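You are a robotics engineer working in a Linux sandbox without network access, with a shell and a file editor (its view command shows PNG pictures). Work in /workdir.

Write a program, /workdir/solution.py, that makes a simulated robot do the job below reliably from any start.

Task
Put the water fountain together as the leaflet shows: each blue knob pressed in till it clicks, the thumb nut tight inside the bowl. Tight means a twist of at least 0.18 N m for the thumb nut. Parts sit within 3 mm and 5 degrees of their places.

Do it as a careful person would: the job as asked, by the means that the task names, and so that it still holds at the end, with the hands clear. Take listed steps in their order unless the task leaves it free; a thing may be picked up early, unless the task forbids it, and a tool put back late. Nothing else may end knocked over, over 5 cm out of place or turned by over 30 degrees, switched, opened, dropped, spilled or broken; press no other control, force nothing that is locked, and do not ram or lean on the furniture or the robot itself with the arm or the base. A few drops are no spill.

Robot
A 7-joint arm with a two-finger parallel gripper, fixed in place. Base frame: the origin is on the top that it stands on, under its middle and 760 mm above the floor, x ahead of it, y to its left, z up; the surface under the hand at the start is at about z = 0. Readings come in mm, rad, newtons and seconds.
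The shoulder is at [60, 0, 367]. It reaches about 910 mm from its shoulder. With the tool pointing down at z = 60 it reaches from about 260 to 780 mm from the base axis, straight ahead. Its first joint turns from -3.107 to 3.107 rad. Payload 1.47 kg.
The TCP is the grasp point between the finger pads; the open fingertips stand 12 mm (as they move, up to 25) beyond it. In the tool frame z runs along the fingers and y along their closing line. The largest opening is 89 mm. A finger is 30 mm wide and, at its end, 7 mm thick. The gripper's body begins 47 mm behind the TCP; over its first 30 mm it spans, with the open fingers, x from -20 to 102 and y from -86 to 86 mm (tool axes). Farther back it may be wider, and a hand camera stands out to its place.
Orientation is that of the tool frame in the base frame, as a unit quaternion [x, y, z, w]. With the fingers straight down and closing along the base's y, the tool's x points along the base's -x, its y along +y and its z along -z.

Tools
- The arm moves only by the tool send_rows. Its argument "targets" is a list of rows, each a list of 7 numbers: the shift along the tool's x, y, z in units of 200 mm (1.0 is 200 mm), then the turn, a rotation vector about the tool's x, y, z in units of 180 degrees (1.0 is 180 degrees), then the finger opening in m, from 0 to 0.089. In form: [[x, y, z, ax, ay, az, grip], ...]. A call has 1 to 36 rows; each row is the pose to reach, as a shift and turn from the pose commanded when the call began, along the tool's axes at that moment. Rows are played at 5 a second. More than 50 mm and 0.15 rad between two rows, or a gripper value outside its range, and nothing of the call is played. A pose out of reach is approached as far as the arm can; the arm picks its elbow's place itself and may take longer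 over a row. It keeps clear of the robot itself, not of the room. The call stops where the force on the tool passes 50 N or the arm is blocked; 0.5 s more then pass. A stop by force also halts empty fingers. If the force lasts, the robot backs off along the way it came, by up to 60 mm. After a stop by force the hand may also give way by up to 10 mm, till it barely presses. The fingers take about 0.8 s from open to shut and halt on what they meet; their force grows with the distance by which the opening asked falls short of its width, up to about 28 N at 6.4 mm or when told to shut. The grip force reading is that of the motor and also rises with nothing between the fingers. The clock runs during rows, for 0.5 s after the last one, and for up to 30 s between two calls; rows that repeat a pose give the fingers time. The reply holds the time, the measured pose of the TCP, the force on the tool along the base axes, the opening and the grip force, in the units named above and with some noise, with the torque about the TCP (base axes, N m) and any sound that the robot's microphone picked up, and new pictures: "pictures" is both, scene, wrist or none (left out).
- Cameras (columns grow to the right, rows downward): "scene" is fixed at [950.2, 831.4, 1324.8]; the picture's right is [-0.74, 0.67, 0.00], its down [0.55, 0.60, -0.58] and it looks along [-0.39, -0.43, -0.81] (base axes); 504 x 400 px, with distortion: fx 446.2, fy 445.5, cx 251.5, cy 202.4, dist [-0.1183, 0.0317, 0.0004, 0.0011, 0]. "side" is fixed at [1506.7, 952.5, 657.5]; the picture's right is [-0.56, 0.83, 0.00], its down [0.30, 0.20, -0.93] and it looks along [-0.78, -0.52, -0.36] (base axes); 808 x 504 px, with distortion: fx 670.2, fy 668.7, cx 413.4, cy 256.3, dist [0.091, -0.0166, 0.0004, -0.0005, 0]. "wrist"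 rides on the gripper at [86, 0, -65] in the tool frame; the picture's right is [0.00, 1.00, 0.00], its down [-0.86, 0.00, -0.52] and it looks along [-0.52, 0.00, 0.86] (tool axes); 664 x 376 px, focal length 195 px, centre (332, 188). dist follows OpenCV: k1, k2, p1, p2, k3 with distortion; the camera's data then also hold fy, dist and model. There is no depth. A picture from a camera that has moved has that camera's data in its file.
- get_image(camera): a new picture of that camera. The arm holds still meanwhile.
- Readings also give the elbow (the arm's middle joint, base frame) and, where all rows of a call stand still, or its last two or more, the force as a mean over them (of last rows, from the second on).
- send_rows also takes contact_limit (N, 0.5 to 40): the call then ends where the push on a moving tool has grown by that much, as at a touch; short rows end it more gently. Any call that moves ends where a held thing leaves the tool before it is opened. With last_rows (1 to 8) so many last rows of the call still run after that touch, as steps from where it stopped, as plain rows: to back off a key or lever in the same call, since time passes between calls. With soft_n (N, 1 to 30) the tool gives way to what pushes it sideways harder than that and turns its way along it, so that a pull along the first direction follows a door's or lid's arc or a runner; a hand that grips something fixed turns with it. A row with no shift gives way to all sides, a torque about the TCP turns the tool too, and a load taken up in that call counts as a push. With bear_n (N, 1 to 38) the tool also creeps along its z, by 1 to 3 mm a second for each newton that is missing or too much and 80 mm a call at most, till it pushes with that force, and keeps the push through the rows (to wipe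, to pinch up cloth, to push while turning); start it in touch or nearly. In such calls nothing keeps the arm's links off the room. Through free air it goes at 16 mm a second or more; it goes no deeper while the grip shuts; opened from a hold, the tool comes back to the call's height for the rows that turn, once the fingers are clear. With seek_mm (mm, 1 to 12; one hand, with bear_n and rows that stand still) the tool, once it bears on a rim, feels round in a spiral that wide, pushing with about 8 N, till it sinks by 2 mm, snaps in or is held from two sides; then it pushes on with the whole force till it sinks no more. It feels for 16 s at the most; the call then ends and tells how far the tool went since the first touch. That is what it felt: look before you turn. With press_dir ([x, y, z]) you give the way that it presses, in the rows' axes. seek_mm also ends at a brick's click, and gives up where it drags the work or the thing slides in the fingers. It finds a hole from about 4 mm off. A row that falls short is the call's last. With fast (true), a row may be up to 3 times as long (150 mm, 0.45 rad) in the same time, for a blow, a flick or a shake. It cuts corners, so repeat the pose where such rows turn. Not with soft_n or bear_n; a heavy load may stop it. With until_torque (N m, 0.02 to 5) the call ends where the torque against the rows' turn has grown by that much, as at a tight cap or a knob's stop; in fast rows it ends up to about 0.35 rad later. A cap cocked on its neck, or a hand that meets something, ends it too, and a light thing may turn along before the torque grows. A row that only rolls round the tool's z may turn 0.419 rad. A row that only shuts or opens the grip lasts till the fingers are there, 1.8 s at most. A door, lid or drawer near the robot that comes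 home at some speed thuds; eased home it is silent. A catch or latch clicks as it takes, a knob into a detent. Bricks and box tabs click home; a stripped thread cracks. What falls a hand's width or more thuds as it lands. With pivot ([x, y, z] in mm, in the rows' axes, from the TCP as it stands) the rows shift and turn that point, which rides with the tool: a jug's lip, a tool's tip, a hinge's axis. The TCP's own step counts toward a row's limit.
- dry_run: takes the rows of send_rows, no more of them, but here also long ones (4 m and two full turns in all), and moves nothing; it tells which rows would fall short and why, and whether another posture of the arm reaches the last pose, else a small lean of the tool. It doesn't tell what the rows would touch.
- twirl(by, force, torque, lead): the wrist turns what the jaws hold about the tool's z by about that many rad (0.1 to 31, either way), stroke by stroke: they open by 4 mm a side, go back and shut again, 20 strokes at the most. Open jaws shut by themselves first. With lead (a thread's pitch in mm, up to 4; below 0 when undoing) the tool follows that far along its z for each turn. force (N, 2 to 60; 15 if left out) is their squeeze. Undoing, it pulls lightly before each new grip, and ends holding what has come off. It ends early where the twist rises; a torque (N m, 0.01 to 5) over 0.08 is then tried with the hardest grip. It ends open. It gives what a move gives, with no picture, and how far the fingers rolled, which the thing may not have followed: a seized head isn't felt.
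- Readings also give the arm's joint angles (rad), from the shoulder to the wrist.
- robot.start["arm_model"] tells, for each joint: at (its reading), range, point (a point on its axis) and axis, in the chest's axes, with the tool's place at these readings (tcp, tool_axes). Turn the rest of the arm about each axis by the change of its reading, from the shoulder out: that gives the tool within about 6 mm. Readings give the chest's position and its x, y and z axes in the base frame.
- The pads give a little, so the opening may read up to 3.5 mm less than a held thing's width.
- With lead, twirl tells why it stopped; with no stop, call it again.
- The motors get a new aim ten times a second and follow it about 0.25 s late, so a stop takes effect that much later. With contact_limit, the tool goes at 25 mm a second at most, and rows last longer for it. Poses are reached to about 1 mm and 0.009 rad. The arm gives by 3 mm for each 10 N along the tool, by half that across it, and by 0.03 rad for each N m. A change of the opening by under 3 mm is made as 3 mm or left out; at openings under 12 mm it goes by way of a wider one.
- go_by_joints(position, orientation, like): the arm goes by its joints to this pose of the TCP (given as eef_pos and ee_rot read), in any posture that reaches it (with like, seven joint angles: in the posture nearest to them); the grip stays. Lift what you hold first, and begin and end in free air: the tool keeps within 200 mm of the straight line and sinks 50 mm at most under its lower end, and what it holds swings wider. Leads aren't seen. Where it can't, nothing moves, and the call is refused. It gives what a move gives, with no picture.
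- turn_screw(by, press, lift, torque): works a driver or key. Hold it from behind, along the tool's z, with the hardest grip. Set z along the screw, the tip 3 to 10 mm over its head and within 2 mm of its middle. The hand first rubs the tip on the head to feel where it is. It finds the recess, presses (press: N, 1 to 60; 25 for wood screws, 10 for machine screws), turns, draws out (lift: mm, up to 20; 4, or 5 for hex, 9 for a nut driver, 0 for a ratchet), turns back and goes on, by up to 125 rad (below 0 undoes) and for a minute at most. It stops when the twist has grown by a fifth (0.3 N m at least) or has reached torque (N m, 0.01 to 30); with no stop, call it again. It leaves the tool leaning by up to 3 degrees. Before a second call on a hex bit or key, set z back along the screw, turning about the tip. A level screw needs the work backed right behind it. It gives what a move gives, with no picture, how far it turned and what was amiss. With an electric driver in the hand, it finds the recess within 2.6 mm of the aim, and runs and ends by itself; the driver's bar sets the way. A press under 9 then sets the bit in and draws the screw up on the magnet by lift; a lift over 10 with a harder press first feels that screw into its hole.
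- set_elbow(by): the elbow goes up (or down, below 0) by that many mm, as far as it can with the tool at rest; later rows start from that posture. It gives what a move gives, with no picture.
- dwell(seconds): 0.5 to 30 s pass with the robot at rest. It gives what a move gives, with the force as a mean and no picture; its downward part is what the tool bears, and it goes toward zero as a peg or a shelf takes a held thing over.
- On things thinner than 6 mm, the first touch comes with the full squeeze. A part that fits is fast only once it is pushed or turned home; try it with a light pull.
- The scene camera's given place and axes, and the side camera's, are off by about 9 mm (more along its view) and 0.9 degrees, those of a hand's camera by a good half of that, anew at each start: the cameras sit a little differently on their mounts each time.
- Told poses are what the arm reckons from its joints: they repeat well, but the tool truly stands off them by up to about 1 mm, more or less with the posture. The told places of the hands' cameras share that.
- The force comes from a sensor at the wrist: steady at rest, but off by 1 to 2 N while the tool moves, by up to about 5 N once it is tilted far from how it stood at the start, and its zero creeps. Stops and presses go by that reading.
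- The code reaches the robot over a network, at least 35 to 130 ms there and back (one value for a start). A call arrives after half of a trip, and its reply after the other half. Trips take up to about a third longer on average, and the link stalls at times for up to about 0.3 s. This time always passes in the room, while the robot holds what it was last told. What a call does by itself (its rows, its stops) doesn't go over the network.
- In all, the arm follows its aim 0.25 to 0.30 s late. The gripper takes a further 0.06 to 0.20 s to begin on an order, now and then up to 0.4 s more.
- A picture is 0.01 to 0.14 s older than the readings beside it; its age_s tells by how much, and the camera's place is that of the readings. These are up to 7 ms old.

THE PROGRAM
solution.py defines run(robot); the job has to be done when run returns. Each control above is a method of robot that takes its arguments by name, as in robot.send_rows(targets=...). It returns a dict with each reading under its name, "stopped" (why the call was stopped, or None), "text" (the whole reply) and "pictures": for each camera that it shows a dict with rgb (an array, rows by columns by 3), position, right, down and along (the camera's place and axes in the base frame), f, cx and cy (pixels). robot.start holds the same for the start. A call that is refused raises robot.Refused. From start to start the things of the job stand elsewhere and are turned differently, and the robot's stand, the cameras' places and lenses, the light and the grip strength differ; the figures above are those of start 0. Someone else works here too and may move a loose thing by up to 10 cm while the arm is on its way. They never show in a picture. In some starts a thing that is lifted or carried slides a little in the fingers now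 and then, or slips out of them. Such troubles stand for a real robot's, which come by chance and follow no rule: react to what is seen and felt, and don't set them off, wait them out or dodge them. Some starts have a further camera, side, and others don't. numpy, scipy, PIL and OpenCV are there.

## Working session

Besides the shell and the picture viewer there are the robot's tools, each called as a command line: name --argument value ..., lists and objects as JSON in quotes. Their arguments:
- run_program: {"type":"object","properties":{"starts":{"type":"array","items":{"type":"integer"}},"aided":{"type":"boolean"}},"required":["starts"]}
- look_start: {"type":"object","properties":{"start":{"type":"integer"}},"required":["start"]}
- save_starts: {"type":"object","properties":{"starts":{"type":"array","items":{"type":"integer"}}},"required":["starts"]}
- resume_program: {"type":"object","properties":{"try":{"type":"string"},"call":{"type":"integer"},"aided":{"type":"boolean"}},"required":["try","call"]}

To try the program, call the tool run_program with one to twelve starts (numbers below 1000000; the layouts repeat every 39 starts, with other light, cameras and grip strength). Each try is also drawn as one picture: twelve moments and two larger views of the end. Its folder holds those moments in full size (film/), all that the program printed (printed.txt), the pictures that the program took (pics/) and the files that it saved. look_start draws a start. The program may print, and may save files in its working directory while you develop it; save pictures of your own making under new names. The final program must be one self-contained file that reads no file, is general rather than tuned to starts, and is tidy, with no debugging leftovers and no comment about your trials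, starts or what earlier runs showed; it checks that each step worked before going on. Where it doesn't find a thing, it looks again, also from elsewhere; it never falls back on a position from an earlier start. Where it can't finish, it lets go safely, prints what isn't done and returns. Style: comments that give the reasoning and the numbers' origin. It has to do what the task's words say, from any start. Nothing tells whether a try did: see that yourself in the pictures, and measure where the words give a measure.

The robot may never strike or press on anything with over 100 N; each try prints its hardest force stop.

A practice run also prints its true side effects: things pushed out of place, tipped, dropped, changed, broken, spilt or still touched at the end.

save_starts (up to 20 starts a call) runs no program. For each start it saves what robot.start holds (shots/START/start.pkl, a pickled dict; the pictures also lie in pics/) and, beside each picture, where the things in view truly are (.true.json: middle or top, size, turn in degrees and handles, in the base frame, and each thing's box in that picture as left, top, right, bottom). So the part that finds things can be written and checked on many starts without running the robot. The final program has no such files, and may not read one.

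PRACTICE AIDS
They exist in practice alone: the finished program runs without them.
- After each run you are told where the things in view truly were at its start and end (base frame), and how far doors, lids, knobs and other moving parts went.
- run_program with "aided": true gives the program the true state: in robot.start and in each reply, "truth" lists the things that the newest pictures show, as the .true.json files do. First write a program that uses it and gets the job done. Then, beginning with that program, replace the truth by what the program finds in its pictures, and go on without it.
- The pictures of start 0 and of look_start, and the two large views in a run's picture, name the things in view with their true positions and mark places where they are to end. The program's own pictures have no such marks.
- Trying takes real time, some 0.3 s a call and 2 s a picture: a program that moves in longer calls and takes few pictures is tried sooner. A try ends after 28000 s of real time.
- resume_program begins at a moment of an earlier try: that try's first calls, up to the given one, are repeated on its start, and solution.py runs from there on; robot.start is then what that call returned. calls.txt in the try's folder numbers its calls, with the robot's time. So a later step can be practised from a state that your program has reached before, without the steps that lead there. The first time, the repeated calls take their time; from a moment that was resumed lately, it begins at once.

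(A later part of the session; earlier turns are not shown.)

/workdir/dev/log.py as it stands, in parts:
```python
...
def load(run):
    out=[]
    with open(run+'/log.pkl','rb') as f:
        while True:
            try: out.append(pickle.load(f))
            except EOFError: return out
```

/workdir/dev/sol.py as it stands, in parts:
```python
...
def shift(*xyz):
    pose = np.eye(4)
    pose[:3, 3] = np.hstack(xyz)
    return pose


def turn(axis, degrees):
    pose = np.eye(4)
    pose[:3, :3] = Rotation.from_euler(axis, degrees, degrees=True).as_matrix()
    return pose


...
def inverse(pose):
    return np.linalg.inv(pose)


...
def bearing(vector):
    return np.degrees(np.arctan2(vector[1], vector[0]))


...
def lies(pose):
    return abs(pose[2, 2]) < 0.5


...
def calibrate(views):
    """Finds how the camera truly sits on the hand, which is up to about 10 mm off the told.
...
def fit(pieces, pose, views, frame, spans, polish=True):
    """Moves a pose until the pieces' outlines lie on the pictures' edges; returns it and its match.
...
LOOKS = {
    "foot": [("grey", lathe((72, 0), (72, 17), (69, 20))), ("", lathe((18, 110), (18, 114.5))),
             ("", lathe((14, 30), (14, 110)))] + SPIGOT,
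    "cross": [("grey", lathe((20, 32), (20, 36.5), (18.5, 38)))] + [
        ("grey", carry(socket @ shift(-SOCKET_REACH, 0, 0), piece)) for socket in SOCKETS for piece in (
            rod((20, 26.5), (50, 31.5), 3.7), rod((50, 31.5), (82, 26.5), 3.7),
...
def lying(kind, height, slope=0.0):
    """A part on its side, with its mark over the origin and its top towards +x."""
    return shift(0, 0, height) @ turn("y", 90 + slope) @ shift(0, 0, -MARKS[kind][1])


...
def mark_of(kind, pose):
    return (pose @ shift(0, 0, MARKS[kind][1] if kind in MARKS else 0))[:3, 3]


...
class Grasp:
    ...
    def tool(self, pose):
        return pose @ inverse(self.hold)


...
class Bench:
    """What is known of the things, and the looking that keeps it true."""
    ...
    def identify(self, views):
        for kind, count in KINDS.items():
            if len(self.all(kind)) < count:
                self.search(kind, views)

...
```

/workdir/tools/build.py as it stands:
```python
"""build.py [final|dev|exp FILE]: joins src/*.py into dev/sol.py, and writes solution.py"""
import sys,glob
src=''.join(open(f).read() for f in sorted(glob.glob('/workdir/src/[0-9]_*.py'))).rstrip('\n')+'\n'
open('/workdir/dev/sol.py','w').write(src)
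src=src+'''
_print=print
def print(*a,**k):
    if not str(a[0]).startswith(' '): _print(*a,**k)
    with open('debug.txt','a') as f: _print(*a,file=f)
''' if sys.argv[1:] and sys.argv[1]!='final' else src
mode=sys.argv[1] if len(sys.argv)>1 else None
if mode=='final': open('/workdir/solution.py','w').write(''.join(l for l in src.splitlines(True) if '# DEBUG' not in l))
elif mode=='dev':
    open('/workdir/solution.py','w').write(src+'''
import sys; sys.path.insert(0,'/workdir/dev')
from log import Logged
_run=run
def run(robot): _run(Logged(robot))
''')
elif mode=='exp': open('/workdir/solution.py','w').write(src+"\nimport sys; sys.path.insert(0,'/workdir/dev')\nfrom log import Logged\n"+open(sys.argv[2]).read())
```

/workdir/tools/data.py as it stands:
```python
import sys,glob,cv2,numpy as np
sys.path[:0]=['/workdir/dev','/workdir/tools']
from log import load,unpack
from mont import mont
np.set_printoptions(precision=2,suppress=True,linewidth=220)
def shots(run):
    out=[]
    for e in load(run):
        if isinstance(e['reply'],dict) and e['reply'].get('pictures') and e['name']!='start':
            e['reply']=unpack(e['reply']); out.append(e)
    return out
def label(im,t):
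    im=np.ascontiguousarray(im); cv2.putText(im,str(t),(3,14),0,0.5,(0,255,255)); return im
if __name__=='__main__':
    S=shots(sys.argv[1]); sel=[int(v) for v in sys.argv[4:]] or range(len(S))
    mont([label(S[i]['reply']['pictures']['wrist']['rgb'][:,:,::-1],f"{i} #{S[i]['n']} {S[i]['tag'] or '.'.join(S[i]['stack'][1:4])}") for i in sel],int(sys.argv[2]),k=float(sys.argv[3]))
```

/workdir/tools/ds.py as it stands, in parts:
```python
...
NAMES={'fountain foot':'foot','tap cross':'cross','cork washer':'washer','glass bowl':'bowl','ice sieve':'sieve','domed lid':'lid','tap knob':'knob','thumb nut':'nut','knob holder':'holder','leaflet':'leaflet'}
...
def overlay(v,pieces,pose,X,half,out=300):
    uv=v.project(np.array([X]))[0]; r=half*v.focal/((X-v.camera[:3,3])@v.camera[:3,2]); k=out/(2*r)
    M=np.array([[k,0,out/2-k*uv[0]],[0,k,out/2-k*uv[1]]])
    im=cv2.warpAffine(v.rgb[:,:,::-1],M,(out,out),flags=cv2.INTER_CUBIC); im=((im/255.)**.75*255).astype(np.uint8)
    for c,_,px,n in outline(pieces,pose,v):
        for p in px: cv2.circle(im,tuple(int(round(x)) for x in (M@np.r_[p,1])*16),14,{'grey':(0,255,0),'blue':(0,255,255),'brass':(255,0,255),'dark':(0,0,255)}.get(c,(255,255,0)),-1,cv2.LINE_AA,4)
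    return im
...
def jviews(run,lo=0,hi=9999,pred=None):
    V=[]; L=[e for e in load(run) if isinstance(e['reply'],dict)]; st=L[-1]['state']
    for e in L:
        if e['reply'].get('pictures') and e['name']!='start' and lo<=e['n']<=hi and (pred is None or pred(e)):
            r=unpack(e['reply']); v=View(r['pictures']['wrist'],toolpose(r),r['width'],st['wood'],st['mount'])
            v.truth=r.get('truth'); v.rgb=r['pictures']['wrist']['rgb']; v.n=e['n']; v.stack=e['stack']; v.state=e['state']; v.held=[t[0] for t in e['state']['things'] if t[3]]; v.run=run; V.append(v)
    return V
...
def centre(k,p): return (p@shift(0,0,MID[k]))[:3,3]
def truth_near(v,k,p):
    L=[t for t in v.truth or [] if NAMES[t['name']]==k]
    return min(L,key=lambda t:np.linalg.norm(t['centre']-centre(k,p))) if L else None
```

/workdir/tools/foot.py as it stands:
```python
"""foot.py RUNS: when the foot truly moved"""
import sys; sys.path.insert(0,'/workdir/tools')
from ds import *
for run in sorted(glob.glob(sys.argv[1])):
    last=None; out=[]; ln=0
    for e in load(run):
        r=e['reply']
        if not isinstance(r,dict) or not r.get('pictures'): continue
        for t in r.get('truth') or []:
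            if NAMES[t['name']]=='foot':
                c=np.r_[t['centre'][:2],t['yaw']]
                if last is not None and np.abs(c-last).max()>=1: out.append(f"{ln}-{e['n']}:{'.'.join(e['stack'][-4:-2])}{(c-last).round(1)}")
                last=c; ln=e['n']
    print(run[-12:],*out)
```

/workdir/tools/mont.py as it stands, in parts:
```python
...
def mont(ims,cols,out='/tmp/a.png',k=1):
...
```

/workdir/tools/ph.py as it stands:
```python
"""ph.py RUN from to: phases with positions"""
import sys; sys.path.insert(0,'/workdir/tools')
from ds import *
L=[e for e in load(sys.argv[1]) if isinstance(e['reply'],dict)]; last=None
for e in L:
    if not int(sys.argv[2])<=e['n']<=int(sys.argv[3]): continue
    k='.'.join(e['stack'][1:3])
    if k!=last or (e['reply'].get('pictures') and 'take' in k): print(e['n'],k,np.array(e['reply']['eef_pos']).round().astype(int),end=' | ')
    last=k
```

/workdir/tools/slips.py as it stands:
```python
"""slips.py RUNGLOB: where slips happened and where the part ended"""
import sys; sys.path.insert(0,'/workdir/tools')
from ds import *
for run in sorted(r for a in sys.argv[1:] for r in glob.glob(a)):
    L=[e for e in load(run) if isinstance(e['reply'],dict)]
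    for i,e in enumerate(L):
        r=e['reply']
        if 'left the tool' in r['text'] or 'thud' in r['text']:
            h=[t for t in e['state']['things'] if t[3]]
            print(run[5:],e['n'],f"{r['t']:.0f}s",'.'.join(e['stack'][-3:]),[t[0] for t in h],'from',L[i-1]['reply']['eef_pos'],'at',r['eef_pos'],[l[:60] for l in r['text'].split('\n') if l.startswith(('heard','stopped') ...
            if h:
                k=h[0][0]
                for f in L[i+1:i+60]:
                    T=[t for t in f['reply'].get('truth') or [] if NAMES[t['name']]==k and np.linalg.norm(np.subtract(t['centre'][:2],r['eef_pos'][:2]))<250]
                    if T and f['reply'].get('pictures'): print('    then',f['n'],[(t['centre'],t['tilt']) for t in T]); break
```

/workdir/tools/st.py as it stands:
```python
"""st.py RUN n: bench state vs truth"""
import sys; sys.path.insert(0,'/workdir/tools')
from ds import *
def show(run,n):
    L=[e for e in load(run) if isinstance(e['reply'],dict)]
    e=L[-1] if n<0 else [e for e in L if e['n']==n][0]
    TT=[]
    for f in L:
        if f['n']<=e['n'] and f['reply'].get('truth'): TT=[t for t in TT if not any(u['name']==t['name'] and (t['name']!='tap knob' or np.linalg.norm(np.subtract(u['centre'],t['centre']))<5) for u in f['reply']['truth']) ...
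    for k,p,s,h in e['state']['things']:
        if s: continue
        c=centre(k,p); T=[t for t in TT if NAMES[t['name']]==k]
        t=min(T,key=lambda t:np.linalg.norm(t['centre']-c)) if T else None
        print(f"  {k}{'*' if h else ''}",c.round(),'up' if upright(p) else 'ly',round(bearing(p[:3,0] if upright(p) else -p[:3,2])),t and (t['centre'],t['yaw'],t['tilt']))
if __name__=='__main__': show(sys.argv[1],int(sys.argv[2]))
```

run_program --starts '[195,196,198,199,200,201,202,203,205,206,209,210]' --aided true

```text
start 195: the simulator could not run this start; take another

start 196: the program ran to its end; ended at 1419 s after 650 calls; force stops 0; side effects: none; picture: runs/022_start196/film.png
truly, at the start (base frame, mm): fountain foot middle [292.0, 8.0, 80.0], turned 90.0 degrees; tap cross middle [343.0, -207.0, 19.0], turned 141.0 degrees; cork washer middle [188.0, -515.0, 4.0], turned 113.0 degrees; glass bowl middle [145.0, -330.0, 38.0], turned 90.0 degrees; ice sieve middle [271.0, 325.0, 16.0], turned 92.0 degrees; domed lid middle [330.0, 162.0, 33.0], turned 90.0 degrees; tap knob middle [155.0, 504.0, 12.0], turned 172.0 degrees; tap knob middle [232.0, 199.0, 12.0], turned 147.0 degrees; tap knob middle [231.0, 437.0, 12.0], turned 71.0 degrees; tap knob middle [164.0, 166.0, 12.0], turned 110.0 degrees; thumb nut middle [320.0, -491.0, 16.0], turned -111.0 degrees; knob holder middle [160.0, 340.0, 10.0], turned 180.0 degrees
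truly, at the end (base frame, mm): fountain foot middle [291.0, 12.0, 80.0], turned 94.0 degrees; tap cross middle [292.0, 12.0, 118.0], turned 94.0 degrees; cork washer middle [188.0, -515.0, 4.0], turned 113.0 degrees; glass bowl middle [145.0, -330.0, 38.0], turned 90.0 degrees; ice sieve middle [271.0, 325.0, 16.0], turned 92.0 degrees; domed lid middle [494.0, 250.0, 33.0], turned 100.0 degrees; tap knob middle [383.0, 19.0, 142.0], turned 4.0 degrees; tap knob middle [285.0, 104.0, 142.0], turned 40.0 degrees; tap knob middle [299.0, -79.0, 142.0], turned -56.0 degrees; tap knob middle [200.0, 5.0, 142.0], turned -31.0 degrees; thumb nut middle [320.0, -491.0, 16.0], turned -111.0 degrees
With the knob: a part slipped out of the fingers.
With the knob: the fingers cannot get at the knob.
With the knob: the fingers cannot get at the knob.
With the knob: the fingers cannot get at the knob.
With the knob: the fingers cannot get at the knob.
With the knob: the fingers cannot get at the knob.
With the knob: the fingers cannot get at the knob.
With the knob: the fingers cannot get at the knob.
With the knob: the fingers cannot get at the knob.
With the knob: the fingers cannot get at the knob.
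Not done: the knob, washer, bowl, nut, sieve, lid still to go on.

start 198: the simulator could not run this start; take another

start 199: the program ran to its end; ended at 972 s after 452 calls; force stops 0; side effects: none; picture: runs/022_start199/film.png
truly, at the start (base frame, mm): fountain foot middle [384.0, 98.0, 80.0], turned 83.0 degrees; tap cross middle [415.0, -100.0, 19.0], turned 135.0 degrees; cork washer middle [335.0, -386.0, 4.0], turned 162.0 degrees; glass bowl middle [267.0, -204.0, 38.0], turned 98.0 degrees; ice sieve middle [385.0, 425.0, 16.0], turned 90.0 degrees; domed lid middle [410.0, 266.0, 33.0], turned 96.0 degrees; tap knob middle [357.0, 564.0, 12.0], turned -2.0 degrees; tap knob middle [283.0, 612.0, 12.0], turned -47.0 degrees; tap knob middle [298.0, 426.0, 12.0], turned 14.0 degrees; tap knob middle [290.0, 223.0, 12.0], turned -22.0 degrees; thumb nut middle [384.0, -295.0, 16.0], turned -140.0 degrees; knob holder middle [260.0, 440.0, 10.0], turned 180.0 degrees; leaflet middle [66.0, 599.0, 133.0], turned 73.0 degrees
truly, at the end (base frame, mm): fountain foot middle [384.0, 98.0, 80.0], turned 83.0 degrees; tap cross middle [384.0, 97.0, 118.0], turned 173.0 degrees; cork washer middle [384.0, 98.0, 141.0], turned -101.0 degrees; glass bowl middle [384.0, 98.0, 182.0], turned -149.0 degrees; ice sieve middle [385.0, 98.0, 220.0], turned 38.0 degrees; domed lid middle [385.0, 97.0, 248.0], turned 76.0 degrees; tap knob middle [395.0, 189.0, 142.0], turned 24.0 degrees; tap knob middle [373.0, 6.0, 142.0], turned -53.0 degrees; tap knob middle [293.0, 109.0, 142.0], turned 81.0 degrees; tap knob middle [475.0, 86.0, 142.0], turned -38.0 degrees; thumb nut middle [384.0, 98.0, 174.0], turned -35.0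 degrees
The fountain is put together.

start 200: the program ran to its end; ended at 1023 s after 484 calls; force stops 0; side effects: none; picture: runs/022_start200/film.png
truly, at the start (base frame, mm): fountain foot middle [372.0, 200.0, 80.0], turned 89.0 degrees; tap cross middle [498.0, -14.0, 19.0], turned 161.0 degrees; cork washer middle [278.0, -168.0, 4.0], turned 103.0 degrees; glass bowl middle [265.0, -39.0, 38.0], turned 120.0 degrees; ice sieve middle [385.0, 525.0, 16.0], turned 90.0 degrees; domed lid middle [395.0, 367.0, 33.0], turned 95.0 degrees; tap knob middle [284.0, 383.0, 12.0], turned 81.0 degrees; tap knob middle [287.0, 317.0, 12.0], turned 106.0 degrees; tap knob middle [260.0, 568.0, 25.0], turned 90.0 degrees; tap knob middle [295.0, 667.0, 12.0], turned -44.0 degrees; thumb nut middle [256.0, -256.0, 16.0], turned -26.0 degrees; leaflet middle [90.0, 533.0, 133.0], turned 79.0 degrees; knob holder middle [260.0, 540.0, 10.0], turned -180.0 degrees
truly, at the end (base frame, mm): fountain foot middle [370.0, 200.0, 80.0], turned 86.0 degrees; tap cross middle [370.0, 200.0, 118.0], turned 176.0 degrees; cork washer middle [370.0, 199.0, 141.0], turned -104.0 degrees; glass bowl middle [369.0, 199.0, 182.0], turned 74.0 degrees; ice sieve middle [370.0, 200.0, 220.0], turned 60.0 degrees; domed lid middle [370.0, 200.0, 248.0], turned 94.0 degrees; tap knob middle [363.0, 108.0, 142.0], turned -2.0 degrees; tap knob middle [278.0, 207.0, 142.0], turned 71.0 degrees; tap knob middle [461.0, 193.0, 142.0], turned 26.0 degrees; tap knob middle [376.0, 292.0, 142.0], turned 140.0 degrees; thumb nut middle [370.0, 200.0, 174.0], turned -110.0 degrees
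The fountain is put together.

start 201: the simulator could not run this start; take another

start 202: the program did not end by itself; ended at 63 s after 43 calls; force stops 0; side effects: none; picture: runs/022_start202/film.png
truly, at the start (base frame, mm): fountain foot middle [350.0, -10.0, 80.0], turned 90.0 degrees; tap cross middle [382.0, -220.0, 19.0], turned 144.0 degrees; cork washer middle [320.0, -324.0, 4.0], turned 62.0 degrees; glass bowl middle [195.0, -330.0, 38.0], turned 90.0 degrees; ice sieve middle [335.0, 325.0, 16.0], turned 90.0 degrees; domed lid middle [349.0, 165.0, 33.0], turned 84.0 degrees; tap knob middle [229.0, 137.0, 12.0], turned 128.0 degrees; tap knob middle [251.0, 454.0, 12.0], turned -98.0 degrees; tap knob middle [291.0, 415.0, 12.0], turned -169.0 degrees; tap knob middle [215.0, 214.0, 12.0], turned -174.0 degrees; thumb nut middle [257.0, -467.0, 16.0], turned -60.0 degrees
truly, at the end (base frame, mm): fountain foot middle [350.0, -10.0, 80.0], turned 90.0 degrees; tap cross middle [382.0, -220.0, 19.0], turned 144.0 degrees; cork washer middle [320.0, -324.0, 4.0], turned 62.0 degrees; glass bowl middle [195.0, -330.0, 38.0], turned 90.0 degrees; ice sieve middle [335.0, 325.0, 16.0], turned 90.0 degrees; domed lid middle [349.0, 165.0, 33.0], turned 84.0 degrees; tap knob middle [229.0, 137.0, 12.0], turned 128.0 degrees; tap knob middle [251.0, 454.0, 12.0], turned -98.0 degrees; tap knob middle [291.0, 415.0, 12.0], turned -169.0 degrees; tap knob middle [215.0, 214.0, 12.0], turned -174.0 degrees; thumb nut middle [257.0, -467.0, 16.0], turned -60.0 degrees; knob holder middle [210.0, 340.0, 10.0], turned 180.0 degrees

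start 203: the simulator could not run this start; take another

start 205: the program ran to its end; ended at 1030 s after 459 calls; force stops 0; side effects: none; picture: runs/022_start205/film.png
truly, at the start (base frame, mm): fountain foot middle [350.0, 90.0, 80.0], turned 90.0 degrees; tap cross middle [365.0, -100.0, 19.0], turned 135.0 degrees; cork washer middle [199.0, -326.0, 4.0], turned -160.0 degrees; glass bowl middle [232.0, -197.0, 38.0], turned 102.0 degrees; ice sieve middle [335.0, 425.0, 16.0], turned 90.0 degrees; domed lid middle [374.0, 254.0, 33.0], turned 91.0 degrees; tap knob middle [251.0, 607.0, 12.0], turned -99.0 degrees; tap knob middle [205.0, 179.0, 12.0], turned 179.0 degrees; tap knob middle [277.0, 303.0, 11.0], turned -24.0 degrees; tap knob middle [319.0, 542.0, 12.0], turned 138.0 degrees; thumb nut middle [361.0, -390.0, 16.0], turned -89.0 degrees; knob holder middle [224.0, 415.0, 10.0], turned -173.0 degrees
truly, at the end (base frame, mm): fountain foot middle [350.0, 90.0, 80.0], turned 90.0 degrees; tap cross middle [351.0, 90.0, 118.0], turned 180.0 degrees; cork washer middle [350.0, 90.0, 141.0], turned -39.0 degrees; glass bowl middle [351.0, 89.0, 182.0], turned -135.0 degrees; ice sieve middle [352.0, 90.0, 220.0], turned 46.0 degrees; domed lid middle [352.0, 90.0, 248.0], turned 76.0 degrees; tap knob middle [350.0, -2.0, 142.0], turned -61.0 degrees; tap knob middle [259.0, 90.0, 142.0], turned 119.0 degrees; tap knob middle [351.0, 182.0, 142.0], turned 105.0 degrees; tap knob middle [443.0, 89.0, 142.0], turned 15.0 degrees; thumb nut middle [350.0, 90.0, 174.0], turned -33.0 degrees
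The fountain is put together.

start 206: the program ran to its end; ended at 919 s after 414 calls; force stops 0; side effects: none; picture: runs/022_start206/film.png
truly, at the start (base frame, mm): fountain foot middle [380.0, 199.0, 80.0], turned 96.0 degrees; tap cross middle [415.0, 0.0, 19.0], turned 135.0 degrees; cork washer middle [382.0, -325.0, 4.0], turned -110.0 degrees; glass bowl middle [245.0, -130.0, 38.0], turned 90.0 degrees; ice sieve middle [385.0, 525.0, 16.0], turned 90.0 degrees; domed lid middle [425.0, 375.0, 33.0], turned 91.0 degrees; tap knob middle [318.0, 366.0, 12.0], turned 95.0 degrees; tap knob middle [402.0, 632.0, 12.0], turned 19.0 degrees; tap knob middle [262.0, 346.0, 12.0], turned 7.0 degrees; tap knob middle [299.0, 665.0, 12.0], turned -169.0 degrees; thumb nut middle [349.0, -195.0, 16.0], turned -146.0 degrees; knob holder middle [260.0, 540.0, 10.0], turned 180.0 degrees
truly, at the end (base frame, mm): fountain foot middle [380.0, 199.0, 80.0], turned 95.0 degrees; tap cross middle [380.0, 199.0, 118.0], turned -175.0 degrees; cork washer middle [380.0, 200.0, 141.0], turned -1.0 degrees; glass bowl middle [379.0, 199.0, 182.0], turned -115.0 degrees; ice sieve middle [380.0, 199.0, 220.0], turned 66.0 degrees; domed lid middle [381.0, 200.0, 248.0], turned 81.0 degrees; tap knob middle [289.0, 191.0, 142.0], turned 95.0 degrees; tap knob middle [388.0, 107.0, 142.0], turned -24.0 degrees; tap knob middle [372.0, 290.0, 142.0], turned 80.0 degrees; tap knob middle [472.0, 207.0, 142.0], turned -40.0 degrees; thumb nut middle [380.0, 199.0, 174.0], turned -117.0 degrees
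The fountain is put together.

start 209: the program ran to its end; ended at 1071 s after 498 calls; force stops 0; side effects: none; picture: runs/022_start209/film.png
truly, at the start (base frame, mm): fountain foot middle [394.0, 103.0, 80.0], turned 91.0 degrees; tap cross middle [480.0, -119.0, 19.0], turned 152.0 degrees; cork washer middle [383.0, -187.0, 4.0], turned 72.0 degrees; glass bowl middle [251.0, -269.0, 38.0], turned 87.0 degrees; ice sieve middle [385.0, 425.0, 16.0], turned 90.0 degrees; domed lid middle [407.0, 268.0, 33.0], turned 92.0 degrees; tap knob middle [303.0, 364.0, 12.0], turned 12.0 degrees; tap knob middle [292.0, 301.0, 12.0], turned 149.0 degrees; tap knob middle [311.0, 569.0, 12.0], turned 122.0 degrees; tap knob middle [267.0, 594.0, 12.0], turned -105.0 degrees; thumb nut middle [302.0, -385.0, 16.0], turned 35.0 degrees; leaflet middle [66.0, 546.0, 133.0], turned 73.0 degrees; knob holder middle [260.0, 440.0, 10.0], turned 180.0 degrees
truly, at the end (base frame, mm): fountain foot middle [394.0, 103.0, 80.0], turned 91.0 degrees; tap cross middle [394.0, 103.0, 118.0], turned -179.0 degrees; cork washer middle [395.0, 103.0, 141.0], turned 149.0 degrees; glass bowl middle [395.0, 102.0, 182.0], turned -138.0 degrees; ice sieve middle [394.0, 102.0, 220.0], turned 40.0 degrees; domed lid middle [394.0, 102.0, 248.0], turned 75.0 degrees; tap knob middle [486.0, 104.0, 142.0], turned -44.0 degrees; tap knob middle [396.0, 11.0, 142.0], turned -30.0 degrees; tap knob middle [393.0, 195.0, 142.0], turned 33.0 degrees; tap knob middle [302.0, 102.0, 142.0], turned 90.0 degrees; thumb nut middle [394.0, 103.0, 174.0], turned -28.0 degrees
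With the nut: a part slipped out of the fingers.
The fountain is put together.

start 210: the simulator could not run this start; take another
```

```bash
cd /workdir; df -h . /tmp | cat; free -m; ls runs | tail -14; du -sh runs; ls -la runs/022_start202; cat runs/022_start202/printed.txt; tail -3 runs/022_start202/calls.txt | cut -c1-300; cat runs/022_start196/debug.txt
```

```text
Filesystem      Size  Used Avail Use% Mounted on
/dev/vda        252G  4.8G   77G   6% /
/dev/vda        252G  4.8G   77G   6% /
               total        used        free      shared  buff/cache   available
Mem:            3984         303        3749          13         112        3681
Swap:              0           0           0
021_start130
021_start137
022_start195
022_start196
022_start198
022_start199
022_start200
022_start201
022_start202
022_start203
022_start205
022_start206
022_start209
022_start210
3.2G	runs
total 5832
drwxr-xr-x  4 agent agent    4096 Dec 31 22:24 .
drwxr-xr-x 64 agent agent    4096 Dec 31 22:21 ..
-rw-r--r--  1 agent agent     926 Jan  1  1970 calls.txt
drwxr-xr-x  2 agent agent    4096 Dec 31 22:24 film
-rw-r--r--  1 agent agent 1577904 Jan  1  1970 film.png
-rw-r--r--  1 agent agent 4289301 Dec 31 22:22 log.pkl
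drwxr-xr-x  2 agent agent    4096 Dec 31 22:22 pics
-rw-r--r--  1 agent agent       0 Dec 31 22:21 printed.txt
-rw-r--r--  1 agent agent   75730 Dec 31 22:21 solution.py
41 61.0 s send_rows
42 62.1 s go_by_joints
43 63.0 s send_rows
 near cross [0.56 0.42]
 over cross 0.1 1.4 0.34
 released 1.1 0.35
 sockets 0.3
 near knob [0.35 0.34]
 over knob 5.6 4.5 0.13
 over knob -1.5 -2.7 0.09
 snap 18
 sockets 0.27
 near knob [0.36 0.28]
 over knob -2.8 -2.6 0.05
 snap 18
 sockets 0.27
 near knob [0.43 0.44]
 over knob -2.6 -2.8 0.08
 snap 18
 sockets 0.27
 near lid [0.51 0.46]
 sockets 0.32
 near knob [0.5  0.45]
 sockets 0.31
 replan knob
 sockets 0.32
 near knob [0.38 0.43]
 over knob 6.5 4.6 0.11
 over knob 0.5 -1.1 0.09
With the knob: a part slipped out of the fingers.
 sockets 0.3
With the knob: the fingers cannot get at the knob.
 sockets 0.29
With the knob: the fingers cannot get at the knob.
 sockets 0.29
With the knob: the fingers cannot get at the knob.
 sockets 0.29
 replan knob
 sockets 0.29
With the knob: the fingers cannot get at the knob.
 sockets 0.29
 replan knob
 sockets 0.3
With the knob: the fingers cannot get at the knob.
 sockets 0.29
 replan knob
 sockets 0.29
With the knob: the fingers cannot get at the knob.
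 sockets 0.3
 replan knob
 sockets 0.31
With the knob: the fingers cannot get at the knob.
 sockets 0.31
With the knob: the fingers cannot get at the knob.
 sockets 0.3
With the knob: the fingers cannot get at the knob.
Not done: the knob, washer, bowl, nut, sieve, lid still to go on.
```

```bash
cd /workdir && python tools/foot.py 'runs/022_*'; python tools/slips.py 'runs/022_*'; python tools/ph.py runs/022_start196 0 420
```

```text
022_start195
022_start196 261-263:settle.arrived[0. 0. 1.] 263-279:tour.look_from[-1.  4.  3.]
022_start198
022_start199
022_start200 300-434:step.fasten[-2.  0. -3.]
022_start201
022_start202
022_start203
022_start205
022_start206 247-249:settle.arrived[1. 0. 0.] 338-367:step.fasten[-1.  0. -1.]
022_start209
022_start210
022_start196 271 534s click.press.send ['knob'] from [203.9, -14.2, 153.3] at [202.8, -12.2, 144.4] ['heard: snap', 'stopped in row 10: the held thing left the tool; the command']
    then 279 [([383.0, 19.0, 142.0], 0), ([285.0, 104.0, 142.0], 0), ([299.0, -79.0, 142.0], 0), ([200.0, 5.0, 142.0], 0)]
022_start209 302 596s step.line.send ['nut'] from [518.9, -243.2, 30.0] at [518.5, -242.7, 88.2] ['stopped in row 4: the held thing left the tool; the commande']
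    then 307 [([496.0, -253.0, 16.0], 93)]
0  [342 119 299] | 1 survey.tour [372 191 333] | 24 survey.find_foot [597 248 213] | 44 step.take [ 348 -104  182] | 47 step.take [ 342 -209  153] | 50 step.take [ 343 -208   83] | 54 step.line [ 343 -207  154] | 55 step.bring [ 426 -112  213] | 59 step.fasten [293   8 148] | 65 step.find_sockets [294  -3 231] | 70 step.take [387 210 207] | 73 step.take [174 499 136] | 76 step.take [176 498  66] | 80 step.line [176 499 136] | 81 step.bring [282 416 138] | 87 step.fasten [405   8 170] | 97 step.find_sockets [385  -6 223] | 102 step.take [444  29 202] | 108 step.take [226 425 133] | 111 step.take [226 423  63] | 115 step.line [226 424 133] | 116 step.bring [226 423 253] | 124 step.fasten [302 -98 153] | 132 step.find_sockets [303 -98 226] | 139 step.take [305  80 209] | 143 step.take [247 188 136] | 146 step.take [247 187  66] | 150 step.line [247 187 136] | 151 step.bring [247 186 166] | 158 step.fasten [309 110 159] | 166 step.find_sockets [309 109 233] | 173 step.take [410 -26 208] | 178 step.take [330 162 176] | 181 step.take [331 162 107] | 185 step.line [331 161 177] | 186 step.lay_down [495 250 176] | 191 step.find_sockets [478 132 197] | 196 step.take [388  12 220] | 202 step.take [187 172 137] | 205 step.take [187 172  67] | 209 step.line [187 172 137] | 210 step.lay_down [187 172 167] | 220 step.find_sockets [306 -41 224] | 222 step.take [341 -72 228] | 229 step.take [ 533 -195  137] | 230 step.find_sockets [ 498 -175  167] | 237 step.take [339 -73 222] | 244 step.take [ 522 -202  135] | 247 step.take [ 521 -202   65] | 251 step.line [ 522 -201  135] | 252 step.bring [ 523 -201  285] | 260 step.fasten [205 -10 165] | 272 let_go.jaws [203 -12 145] | 273 let_go.line [203 -12 248] | 274 survey.tour [203 -11 308] | 296 step.find_sockets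 [555 124 219] | 301 let_go.jaws [306 -41 224] | 302 let_go.line [306 -41 329] | 303 survey.tour [374  28 334] | 324 step.find_sockets [555 124 219] | 329 let_go.jaws [306 -41 223] | 330 let_go.line [306 -41 329] | 331 survey.tour [374  28 334] | 352 step.find_sockets [556 125 218] | 357 let_go.jaws [307 -40 224] | 358 let_go.line [306 -40 329] | 359 survey.tour [373  27 334] | 380 step.find_sockets [555 125 218] | 385 step.take [316 -22 222] | 391 step.take [380  75 136] | 392 survey.tour [400 296 226] | 411 step.find_sockets [555 124 219] | 416 let_go.jaws [307 -41 224] | 417 let_go.line [306 -41 329] | 418 survey.tour [374  28 334] | 
```

```bash
cd /workdir && ls -la runs/022_start195 runs/022_start201 | cat; python tools/tr.py runs/022_start196 244 273 knob | cut -c1-300; python - <<'EOF'
import sys,resource,time; sys.path.insert(0,'/workdir/tools')
from ds import *
V=jviews('runs/022_start202')
print(len(V),resource.getrusage(resource.RUSAGE_SELF).ru_maxrss/1e3)
t=time.time(); calibrate(V); print(time.time()-t,resource.getrusage(resource.RUSAGE_SELF).ru_maxrss/1e3)
B=Bench(None); t=time.time(); B.identify(V); print(time.time()-t,resource.getrusage(resource.RUSAGE_SELF).ru_maxrss/1e3)
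EOF
```

```text
runs/022_start195:
total 4612
drwxr-xr-x  4 agent agent    4096 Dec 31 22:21 .
drwxr-xr-x 64 agent agent    4096 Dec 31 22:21 ..
drwxr-xr-x  2 agent agent    4096 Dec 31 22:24 .link
-rw-r--r--  1 agent agent 4625153 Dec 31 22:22 log.pkl
drwxr-xr-x  2 agent agent    4096 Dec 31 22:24 pics
-rw-r--r--  1 agent agent       0 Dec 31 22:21 printed.txt
-rw-r--r--  1 agent agent   75730 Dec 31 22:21 solution.py

runs/022_start201:
total 2556
drwxr-xr-x  4 agent agent    4096 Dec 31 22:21 .
drwxr-xr-x 64 agent agent    4096 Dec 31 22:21 ..
drwxr-xr-x  2 agent agent    4096 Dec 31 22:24 .link
-rw-r--r--  1 agent agent 2522940 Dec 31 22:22 log.pkl
drwxr-xr-x  2 agent agent    4096 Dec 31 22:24 pics
-rw-r--r--  1 agent agent       0 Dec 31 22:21 printed.txt
-rw-r--r--  1 agent agent   75730 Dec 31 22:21 solution.py
244 462s take.look.send  [ 522.2 -202.2  134.7] F [ 0.2  0.3 -0.2] w 35.3  knob[ 1.2  1.  -1.3] t70 knob[-1.3  0.3 -0. ] t0 knob[-1.3 -0.2 -0. ] t0 knob[-1.4  0.3 -0. ] t0
245 464s take.line.send  [ 521.6 -201.4  134.6] F [ 0.3  0.4 -0.1] w 35.3  
246 467s take.line.send {'contact_limit': 6} [ 521.5 -201.4   64.7] F [ 0.3  0.3 -0.1] w 35.3  
247 468s take.look.send  [ 521.4 -201.5   65. ] F [ 0.2  0.3 -0.1] w 35.3  knob[ 1.8  1.2 -1.3] t70 knob[-1.3  0.3 -0. ] t0 knob[-1.3 -0.2 -0. ] t0 knob[-1.4  0.3 -0. ] t0
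248 469s take.line.send  [ 523.  -201.7   64.8] F [ 0.2  0.3 -0.1] w 35.3  
249 471s take.line.send {'contact_limit': 6} [ 523.1 -201.7   29.6] F [ 0.3  0.7 -0.2] w 35.3  
250 473s take.jaws.send  [ 523.3 -201.6   29.8] F [ 0.1  0.3 -0.2] w 22.9  
251 475s step.line.send  [ 522.3 -201.3  134.9] F [ 0.2  0.2 -0.5] w 22.9  
252 477s travel.line.send  [ 522.6 -201.3  284.7] F [ 0.4  0.4 -0.5] w 22.9  
253 479s lower.go.travel  [ 410.9 -184.   249.5] F [ 0.2  0.1 -0.1] w 22.9  
254 481s lower.go.travel  [ 315.  -137.6  239.6] F [ 0.1  0.2 -0.5] w 22.9  
255 482s lower.go.travel  [246.6 -75.2 253. ] F [ 0.1 -0.2 -0.4] w 22.9  
256 484s lower.go.travel  [206.3 -10.3 284.7] F [ 0.1 -0.4 -0.6] w 22.9  
257 485s travel.line.send  [206.4 -10.5 205.8] F [ 0.  -0.2 -0.4] w 22.9  
258 486s lower.look.send  [206.2 -10.6 206.2] F [ 0.  -0.1 -0.4] w 22.9  *knob[-0.4  2.   0.7] t20 knob[-1.3  0.3 -0. ] t0 knob[-1.3 -0.2 -0. ] t0 knob[-1.4  0.3 -0. ] t0
259 490s lower.line.send {'contact_limit': 4} [205.4 -10.4 166. ] F [-0.5 -0.8  2.1] w 22.9 stopped in row 16: the force on the tool changed by as much as was asked; the commanded pose now lies on the row's line, as far along as the tool got 
260 493s settle.press.send {'bear_n': 7} [205.4 -10.1 165.2] F [-0.8 -1.3  6.2] w 22.9  
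261 494s arrived.look.send  [205.4 -10.1 165.2] F [-0.2 -1.2  7.2] w 22.9  *knob[-0.6  1.4  0.5] t20 knob[-1.3  0.3 -0. ] t4 knob[-2.3 -0.2  7. ] t4 knob[-3.4  0.3  2. ] t4
262 511s settle.press.send {'bear_n': 8, 'seek_mm': 3} [204.5 -15.6 159.7] F [ 0.8 -0.9  7.5] w 22.3 the tool went since the first touch: [-0.8, -5.3, -5.4] 
263 512s arrived.look.send  [204.5 -15.6 159.8] F [1.8 0.6 8.3] w 22.3  *knob[-0.5  1.2  0.4] t17 knob[-2.3  0.3  3. ] t4 knob[-2.3 -0.2  7. ] t4 knob[-2.4  0.3 -0. ] t4
264 515s click.press.send {'bear_n': 10} [204.4 -15.5 159.7] F [1.2 0.1 9.1] w 22.3  
265 518s click.press.send {'bear_n': 14} [204.4 -15.4 158.9] F [ 1.  -0.6 13.1] w 22.3  
266 520s click.press.send {'bear_n': 18} [204.3 -15.3 158.5] F [ 1.8 -0.7 16.9] w 22.3  
267 523s click.press.send {'bear_n': 22} [204.2 -15.4 157.8] F [ 1.7 -1.  21. ] w 22.3  
268 526s click.press.send {'bear_n': 26} [204.4 -15.2 156.4] F [ 1.6 -0.8 24.5] w 22.3  
269 529s click.press.send {'bear_n': 30} [204.1 -15.4 155.1] F [ 0.7 -1.4 28.4] w 22.3  
270 531s click.press.send {'bear_n': 34} [203.9 -14.2 153.3] F [ 0.2 -1.6 31.8] w 22.0  
271 534s click.press.send {'bear_n': 38} [202.8 -12.2 144.4] F [-1.2  2.9 27. ] w 22.3 heard: snap | stopped in row 10: the held thing left the tool; the commanded pose is now the measured one 
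272 536s let_go.jaws.send  [202.6 -12.2 145.4] F [-0.4 -0.2  1. ] w 30.1  
273 539s let_go.line.send  [202.8 -11.6 247.9] F [ 0.1 -0.3 -0.4] w 30.1  
10 181.392
2.4954288005828857 381.292
6.9421257972717285 477.168
```

```bash
cd /workdir && python tools/tr.py runs/022_start196 202 229 knob | grep -v travel | sed 's/knob\[[^]]*\] t0 *//g' | cut -c1-200; python tools/st.py runs/022_start196 208 | grep knob; cat > /tmp/t23.py <<'EOF'
import sys; sys.path.insert(0,'/workdir/tools')
from ds import *
for run in sorted(glob.glob('/workdir/runs/01[789]_*')+glob.glob('/workdir/runs/02*')):
    seen={}; first=set()
    try: L=load(run)
    except Exception as e: continue
    for e in L:
        r=e['reply']
        if not isinstance(r,dict) or not r.get('pictures'): continue
        held=e['state'] and any(t[3] for t in e['state']['things'])
        for t in r.get('truth') or []:
            if NAMES[t['name']] in('knob','nut') and t['centre'][2]<40 and not held:
                key=(t['name'][-3:],)+tuple(np.round(np.array(t['centre'][:2])/6))
                if e['n']<45: first.add(key)
                elif key not in first: seen[key]=(t['name'][-3:],e['n'],t['centre'][2],t['tilt'])
    print(run[-12:],*seen.values())
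EOF
python /tmp/t23.py
```

```text
202 383s take.look.send  [186.6 171.8 137.3] F [ 0.4  0.3 -0. ] w 44.0  knob[-0.9  0.6  0.7] t90 
203 384s take.line.send  [187.7 172.3 136.8] F [ 0.2  0.3 -0.2] w 44.0  
204 388s take.line.send {'contact_limit': 6} [186.8 172.   67. ] F [0.3 0.4 0. ] w 44.0  
205 389s take.look.send  [186.8 171.9  67.1] F [ 0.3  0.4 -0.1] w 44.0  knob[-1.2 -0.   0.7] t90 
206 390s take.line.send  [186.9 171.9  67.1] F [ 0.4  0.3 -0.2] w 44.0  
207 392s take.line.send {'contact_limit': 6} [186.8 171.7  31.8] F [ 0.4  0.5 -0.1] w 44.0  
208 394s take.jaws.send  [187.3 171.9  32.6] F [0.8 0.3 1.8] w 22.9  
209 396s step.line.send  [187.1 172.  136.8] F [ 0.5  0.3 -0.5] w 22.9  
216 407s lower.look.send  [ 509.1 -193.4  145.9] F [ 0.2  0.3 -0.4] w 22.3  *knob[-4.2 -1.7 -2.2] t76 
217 415s lower.line.send {'contact_limit': 4} [ 509.6 -193.9   41.7] F [0.1 0.  0.2] w 22.3 stopped in row 36: the force on the tool changed by as much as was asked; the commanded pose now lies on the
218 417s release.jaws.send  [ 509.6 -193.9   41.6] F [0.2 0.1 0.1] w 44.3  
219 419s release.line.send  [ 508.7 -194.2  146.6] F [ 0.4  0.1 -0.2] w 44.3  
221 422s look_from.look.send  [306.7 -41.  224.1] F [ 0.2 -0.  -0.1] w 44.3  knob[-5.5 -2.3 -1.3] t70 
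228 435s take.jaws.send  [ 532.8 -195.4  136.6] F [ 0.3  0.4 -0.2] w 35.3  
229 436s take.look.send  [ 532.8 -195.4  136.6] F [ 0.3  0.5 -0.3] w 35.3  knob[-5.5 -2.3 -1.3] t70 
  knob [165. 166.  11.] ly 106 ([163.0, 170.0, 11.0], 107.0, 76)
/017_start12
s/017_start2 ('nut', 291, 25.0, 0)
s/017_start9 ('nut', 305, 25.0, 0)
018_start100
018_start101 ('nob', 80, 12.0, 90) ('nut', 276, 25.0, 0)
018_start102 ('nob', 108, 12.0, 90) ('nob', 173, 12.0, 90) ('nob', 225, 12.0, 90) ('nob', 300, 12.0, 90) ('nut', 401, 25.0, 0)
018_start103
018_start104
018_start105 ('nob', 189, 12.0, 90) ('nut', 286, 25.0, 0)
018_start106 ('nob', 140, 12.0, 90) ('nob', 197, 12.0, 90) ('nut', 354, 25.0, 0)
018_start107 ('nob', 237, 11.0, 90) ('nut', 456, 16.0, 93)
019_start100 ('nob', 203, 12.0, 90) ('nut', 296, 25.0, 0)
019_start103 ('nob', 122, 12.0, 90) ('nob', 184, 12.0, 90) ('nob', 240, 12.0, 90) ('nut', 337, 25.0, 0)
019_start104 ('nob', 173, 12.0, 90) ('nob', 255, 11.0, 90) ('nut', 352, 25.0, 0)
019_start107 ('nob', 220, 11.0, 90) ('nut', 316, 16.0, 93) ('nut', 347, 16.0, 93) ('nut', 369, 16.0, 93) ('nut', 391, 25.0, 0)
020_start119 ('nob', 192, 12.0, 90) ('nob', 368, 12.0, 90)
020_start129 ('nob', 304, 12.0, 90) ('nob', 195, 12.0, 90) ('nob', 339, 12.0, 90) ('nob', 370, 11.0, 90)
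021_start130
021_start137 ('nob', 209, 12.0, 90)
022_start195
022_start196 ('nob', 247, 10.0, 70)
022_start198
022_start199 ('nob', 220, 12.0, 90) ('nut', 315, 25.0, 0)
022_start200 ('nob', 192, 12.0, 90) ('nut', 290, 25.0, 0)
022_start201
022_start202
022_start203
022_start205 ('nob', 291, 11.0, 90) ('nut', 388, 25.0, 0)
022_start206 ('nob', 198, 12.0, 90) ('nut', 305, 16.0, 93) ('nut', 327, 25.0, 0)
022_start209 ('nob', 206, 12.0, 90) ('nut', 298, 16.0, 93) ('nut', 351, 25.0, 0)
022_start210
```

```bash
cd /workdir && cat > /tmp/t24.py <<'EOF'
import sys; sys.path.insert(0,'/workdir/tools')
from ds import *
runs=sorted(glob.glob('/workdir/runs/019_*')+glob.glob('/workdir/runs/02[012]_*'))[int(sys.argv[1])::2]
P=LOOKS['knob']
for run in runs:
    L=[e for e in load(run) if isinstance(e['reply'],dict)]
    V=jviews(run,pred=lambda e:'take' in e['stack']); out=[]
    for hi,lo in zip(V,V[1:]):
        if lo.n-hi.n!=3 or lo.tool[2,3]>80: continue
        K=[p for k,p,s,h in lo.state['things'] if k=='knob' and not s and lies(p)]
        if not K: continue
        p=min(K,key=lambda p:np.linalg.norm(mark_of('knob',p)[:2]-lo.tool[:2,3]))
        m=mark_of('knob',p)
        if np.linalg.norm(m[:2]-lo.tool[:2,3])>25: continue
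        t=truth_near(lo,'knob',p); yaw=bearing(p[:3,2]); sc=[]
        for rest in (lying('knob',11.3),lying('knob',12.8,-20)):
            q=shift(m[:2],0)@turn('z',yaw)@rest
            for sp in ((3,3,0,0,0,8),(2,2,0,0,0,5)): q,s=fit(P,q,[hi,lo],shift(m),sp)
            sc.append(s)
        fr=shift(m)@turn('z',yaw)
        q=shift(m[:2],0)@turn('z',yaw)@lying('knob',12,-10)
        for sp in ((3,3,0,0,14,8),(2,2,0,0,10,5)): q,s=fit(P,q,[hi,lo],fr,sp)
        out.append(f"{'' if t['tilt']==90 else '**'+str(t['tilt'])+':'}{100*sc[0]:.0f}/{100*sc[1]:.0f}({np.degrees(np.arccos(q[2,2])):.0f})")
    print(run[-7:],*out,flush=True)
EOF
(python /tmp/t24.py 0 > /tmp/o0 2>&1 & python /tmp/t24.py 1 > /tmp/o1 2>&1; wait; cat /tmp/o0 /tmp/o1); python - <<'EOF'
import pickle,collections,numpy as np
W=pickle.load(open('/workdir/dev/worlds.pkl','rb'))
import glob,json
c=collections.Counter()
for f in glob.glob('/workdir/shots/*/**/*.true.json',recursive=True):
    d=json.load(open(f)); d=d if isinstance(d,list) else d.get('things',[])
    for t in d:
        if t['name'] in('tap knob','thumb nut'): c[t['name'],t.get('tilt')]+=1
print(c)
EOF
```

```text
tart100 49/35(89) 55/50(91) 49/36(94) 33/12(89) 60/51(79)
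tart104 29/27(101) 42/32(91) 27/21(93) 49/38(93) 24/16(100) 49/40(86) 49/40(87)
tart119 37/31(93) 37/31(94) 47/38(92) 49/36(86) 27/29(99) 44/36(90)
tart130 41/36(90) 52/42(93) 45/38(90)
tart195
tart198
tart200 36/30(97) 43/36(96) 34/34(86) 53/43(83)
tart202
tart205 43/33(91) 41/32(96) 47/39(84) 52/46(81) 31/16(93) 57/51(81)
tart209 33/26(89) 50/41(86) 26/21(91) 33/39(90) 52/47(85)
tart103 13/16(91) 40/26(88) 36/28(88) 28/30(90) 38/32(93) 41/29(93) 49/37(85)
tart107 40/33(90) 35/25(88) 26/24(97) 33/23(89) 48/41(88)
tart129 40/29(92) 35/32(96) 29/31(94) 27/31(96) 45/37(96) 28/29(96) 57/44(89)
tart137 44/36(91) 44/29(88) 42/30(93) 53/46(81) 35/34(83)
tart196 29/31(94) 25/31(93) 39/35(89) 45/34(87) **70:35/41(69)
tart199 43/35(89) 35/25(88) 49/38(90) 32/22(87) 33/27(94)
tart201
tart203
tart206 43/32(88) 45/40(88) 37/35(94) 32/35(99) 48/36(82)
tart210
Counter({('tap knob', 90): 450, ('thumb nut', 93): 117, ('tap knob', 0): 18})
```

```bash
cd /workdir && cat > /tmp/t25.py <<'EOF'
import sys; sys.path.insert(0,'/workdir/tools')
from ds import *
runs=sorted(glob.glob('/workdir/runs/01[89]_*')+glob.glob('/workdir/runs/02[012]_*'))[int(sys.argv[1])::2]
P=LOOKS['knob']; ims=[]
for run in runs:
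    try: V=[v for v in jviews(run,pred=lambda e:'lower' in e['stack']) if v.held==['knob']]
    except Exception: continue
    out=[]
    for v in V:
        p=v.tool@v.state['hold']; t=truth_near(v,'knob',p)
        if not t or np.linalg.norm(t['centre']-centre('knob',p))>15: continue
        fr=v.tool.copy(); fr[:3,3]=mark_of('knob',p); q=p
        for sp in ((4,0.5,4,0,22,0),(2,0.5,2,0,10,0)): q,s=fit(P,q,[v],fr,sp)
        d=inverse(fr)@q@inverse(p)@fr; ang=Rotation.from_matrix(d[:3,:3]).as_rotvec(degrees=True)[1]
        tr=(t['centre']-centre('knob',p))@v.tool[:3,:3]; es=(centre('knob',q)-centre('knob',p))@v.tool[:3,:3]
        nom=np.degrees(np.arccos(np.clip(p[2,2],-1,1)))
        out.append(f"[{t['tilt']-nom:.0f}:{ang:.0f} {tr[0]:.0f},{tr[2]:.0f}:{es[0]:.0f},{es[2]:.0f}]")
        if abs(t['tilt']-nom)>8 or len(out)==1: ims.append(label(overlay(v,P,q,centre('knob',q),25,200),f'{run[-3:]} {t["tilt"]-nom:.0f} {ang:.0f}'))
    if out: print(run[-7:],*out,flush=True)
if sys.argv[1]=='0': mont(ims[:18],6)
EOF
(python /tmp/t25.py 0 > /tmp/o0 2>&1 & python /tmp/t25.py 1 > /tmp/o1 2>&1; wait; cat /tmp/o0 /tmp/o1)
```

```text
tart100 [-0:5 1,-1:-2,2] [-0:7 1,1:2,-0] [-0:5 -0,0:-3,4]
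tart102 [0:-4 1,-1:-1,1] [-0:-11 1,-0:-2,2] [-0:7 1,0:-2,2] [1:2 1,1:-2,4] [-0:0 -1,0:-3,2] [-0:-22 -0,-0:-3,0] [-0:8 1,-0:-3,2] [1:10 1,0:1,1]
tart104 [3:-9 -0,-0:-2,-0] [1:10 1,0:-3,5]
tart106 [-0:-2 -0,-0:0,-1] [1:7 0,-0:-0,-0] [1:2 -0,0:-4,5] [-0:5 0,-0:-3,3] [2:12 2,1:4,1]
tart100 [-0:5 -0,-1:-2,2] [-0:8 1,-0:2,-1] [-0:5 0,-1:0,0] [0:3 1,-1:-4,3] [1:7 -0,-0:-3,3]
tart104 [2:-5 0,0:-1,-0] [1:13 1,-0:-2,4] [-0:-10 -0,0:-5,3] [1:3 0,0:-4,3] [0:-1 4,0:0,2] [-0:-1 -0,0:-1,1]
tart119 [1:-4 -0,-1:-4,3] [1:2 1,-1:-4,4] [1:-0 1,0:-0,1] [4:7 1,2:2,1] [-0:-4 0,-0:-2,2]
tart130 [1:2 1,-0:-3,1] [2:3 0,0:-4,6] [-0:1 -0,-0:-1,1] [-0:8 0,0:-2,2]
tart200 [-0:-6 -1,0:0,-1] [-0:-20 0,-1:-2,-0] [-0:8 -0,-0:-1,-0] [-0:-4 2,5:-0,7] [2:2 -0,0:-3,4]
tart205 [-0:-0 1,1:-2,6] [-0:2 -1,-1:-2,2] [-1:5 1,0:-2,3] [-0:3 -0,-1:-4,4] [-7:-17 -3,1:1,0] [-0:5 0,1:-3,4]
tart209 [5:7 1,0:-2,4] [2:-3 0,-0:-1,0] [2:14 -1,0:2,-2] [0:22 -0,-0:3,2] [1:-0 -0,0:-1,0]
tart101 [-0:-5 0,-1:-4,4] [-0:7 1,-0:0,1] [-0:4 1,0:-2,3] [1:9 0,-1:0,1]
tart103 [1:10 -1,-1:0,0] [-0:-1 0,0:-2,2] [4:-4 -1,1:-0,-1]
tart105 [4:-5 -1,0:-2,4] [1:4 0,-1:-3,5] [2:-0 -0,0:-2,3] [0:-3 -0,0:-4,4] [-0:8 -0,-0:1,1]
tart107 [1:-11 0,-0:-4,4] [1:7 -0,-0:-4,4] [1:9 1,-0:1,1] [-1:-1 -0,1:-4,5] [-0:7 1,-0:-0,2]
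tart103 [1:0 1,1:-1,3] [-0:-1 0,-0:-2,2] [-0:2 -2,0:-2,3] [-0:-3 -1,2:1,-2] [-0:8 -1,1:2,-3] [-0:1 -0,0:-2,4]
tart107 [-0:-5 -0,-1:-2,0] [-0:8 -0,-1:-4,4] [-0:11 1,-1:1,-1] [0:-16 -0,0:-3,4] [-0:2 -1,-1:-3,2]
tart129 [3:-4 1,2:0,2] [1:5 1,-1:1,-0] [1:9 1,-0:3,-3] [-0:9 -0,-1:1,-3] [0:20 1,0:2,4] [-0:4 -0,1:-3,3]
tart137 [-0:-7 -0,1:-4,5] [1:4 -0,0:-3,4] [-0:9 0,0:3,-1] [1:1 -0,1:-4,5] [2:6 2,1:-0,2]
tart196 [6:-5 0,-0:-2,3] [3:7 0,-0:1,-0] [3:-13 0,1:-3,3] [-14:-1 -0,2:0,-0] [20:-10 -1,2:-3,6]
tart199 [2:-9 -1,0:-5,4] [-0:5 -1,-0:-2,0] [-0:5 1,-1:0,0] [0:-1 -1,1:-1,2] [1:2 0,0:1,-0]
tart206 [-0:-8 1,0:-2,2] [-0:-2 2,-1:-3,4] [2:11 1,0:0,1] [0:-12 2,1:-2,1] [-0:-0 -0,0:-3,3]
```

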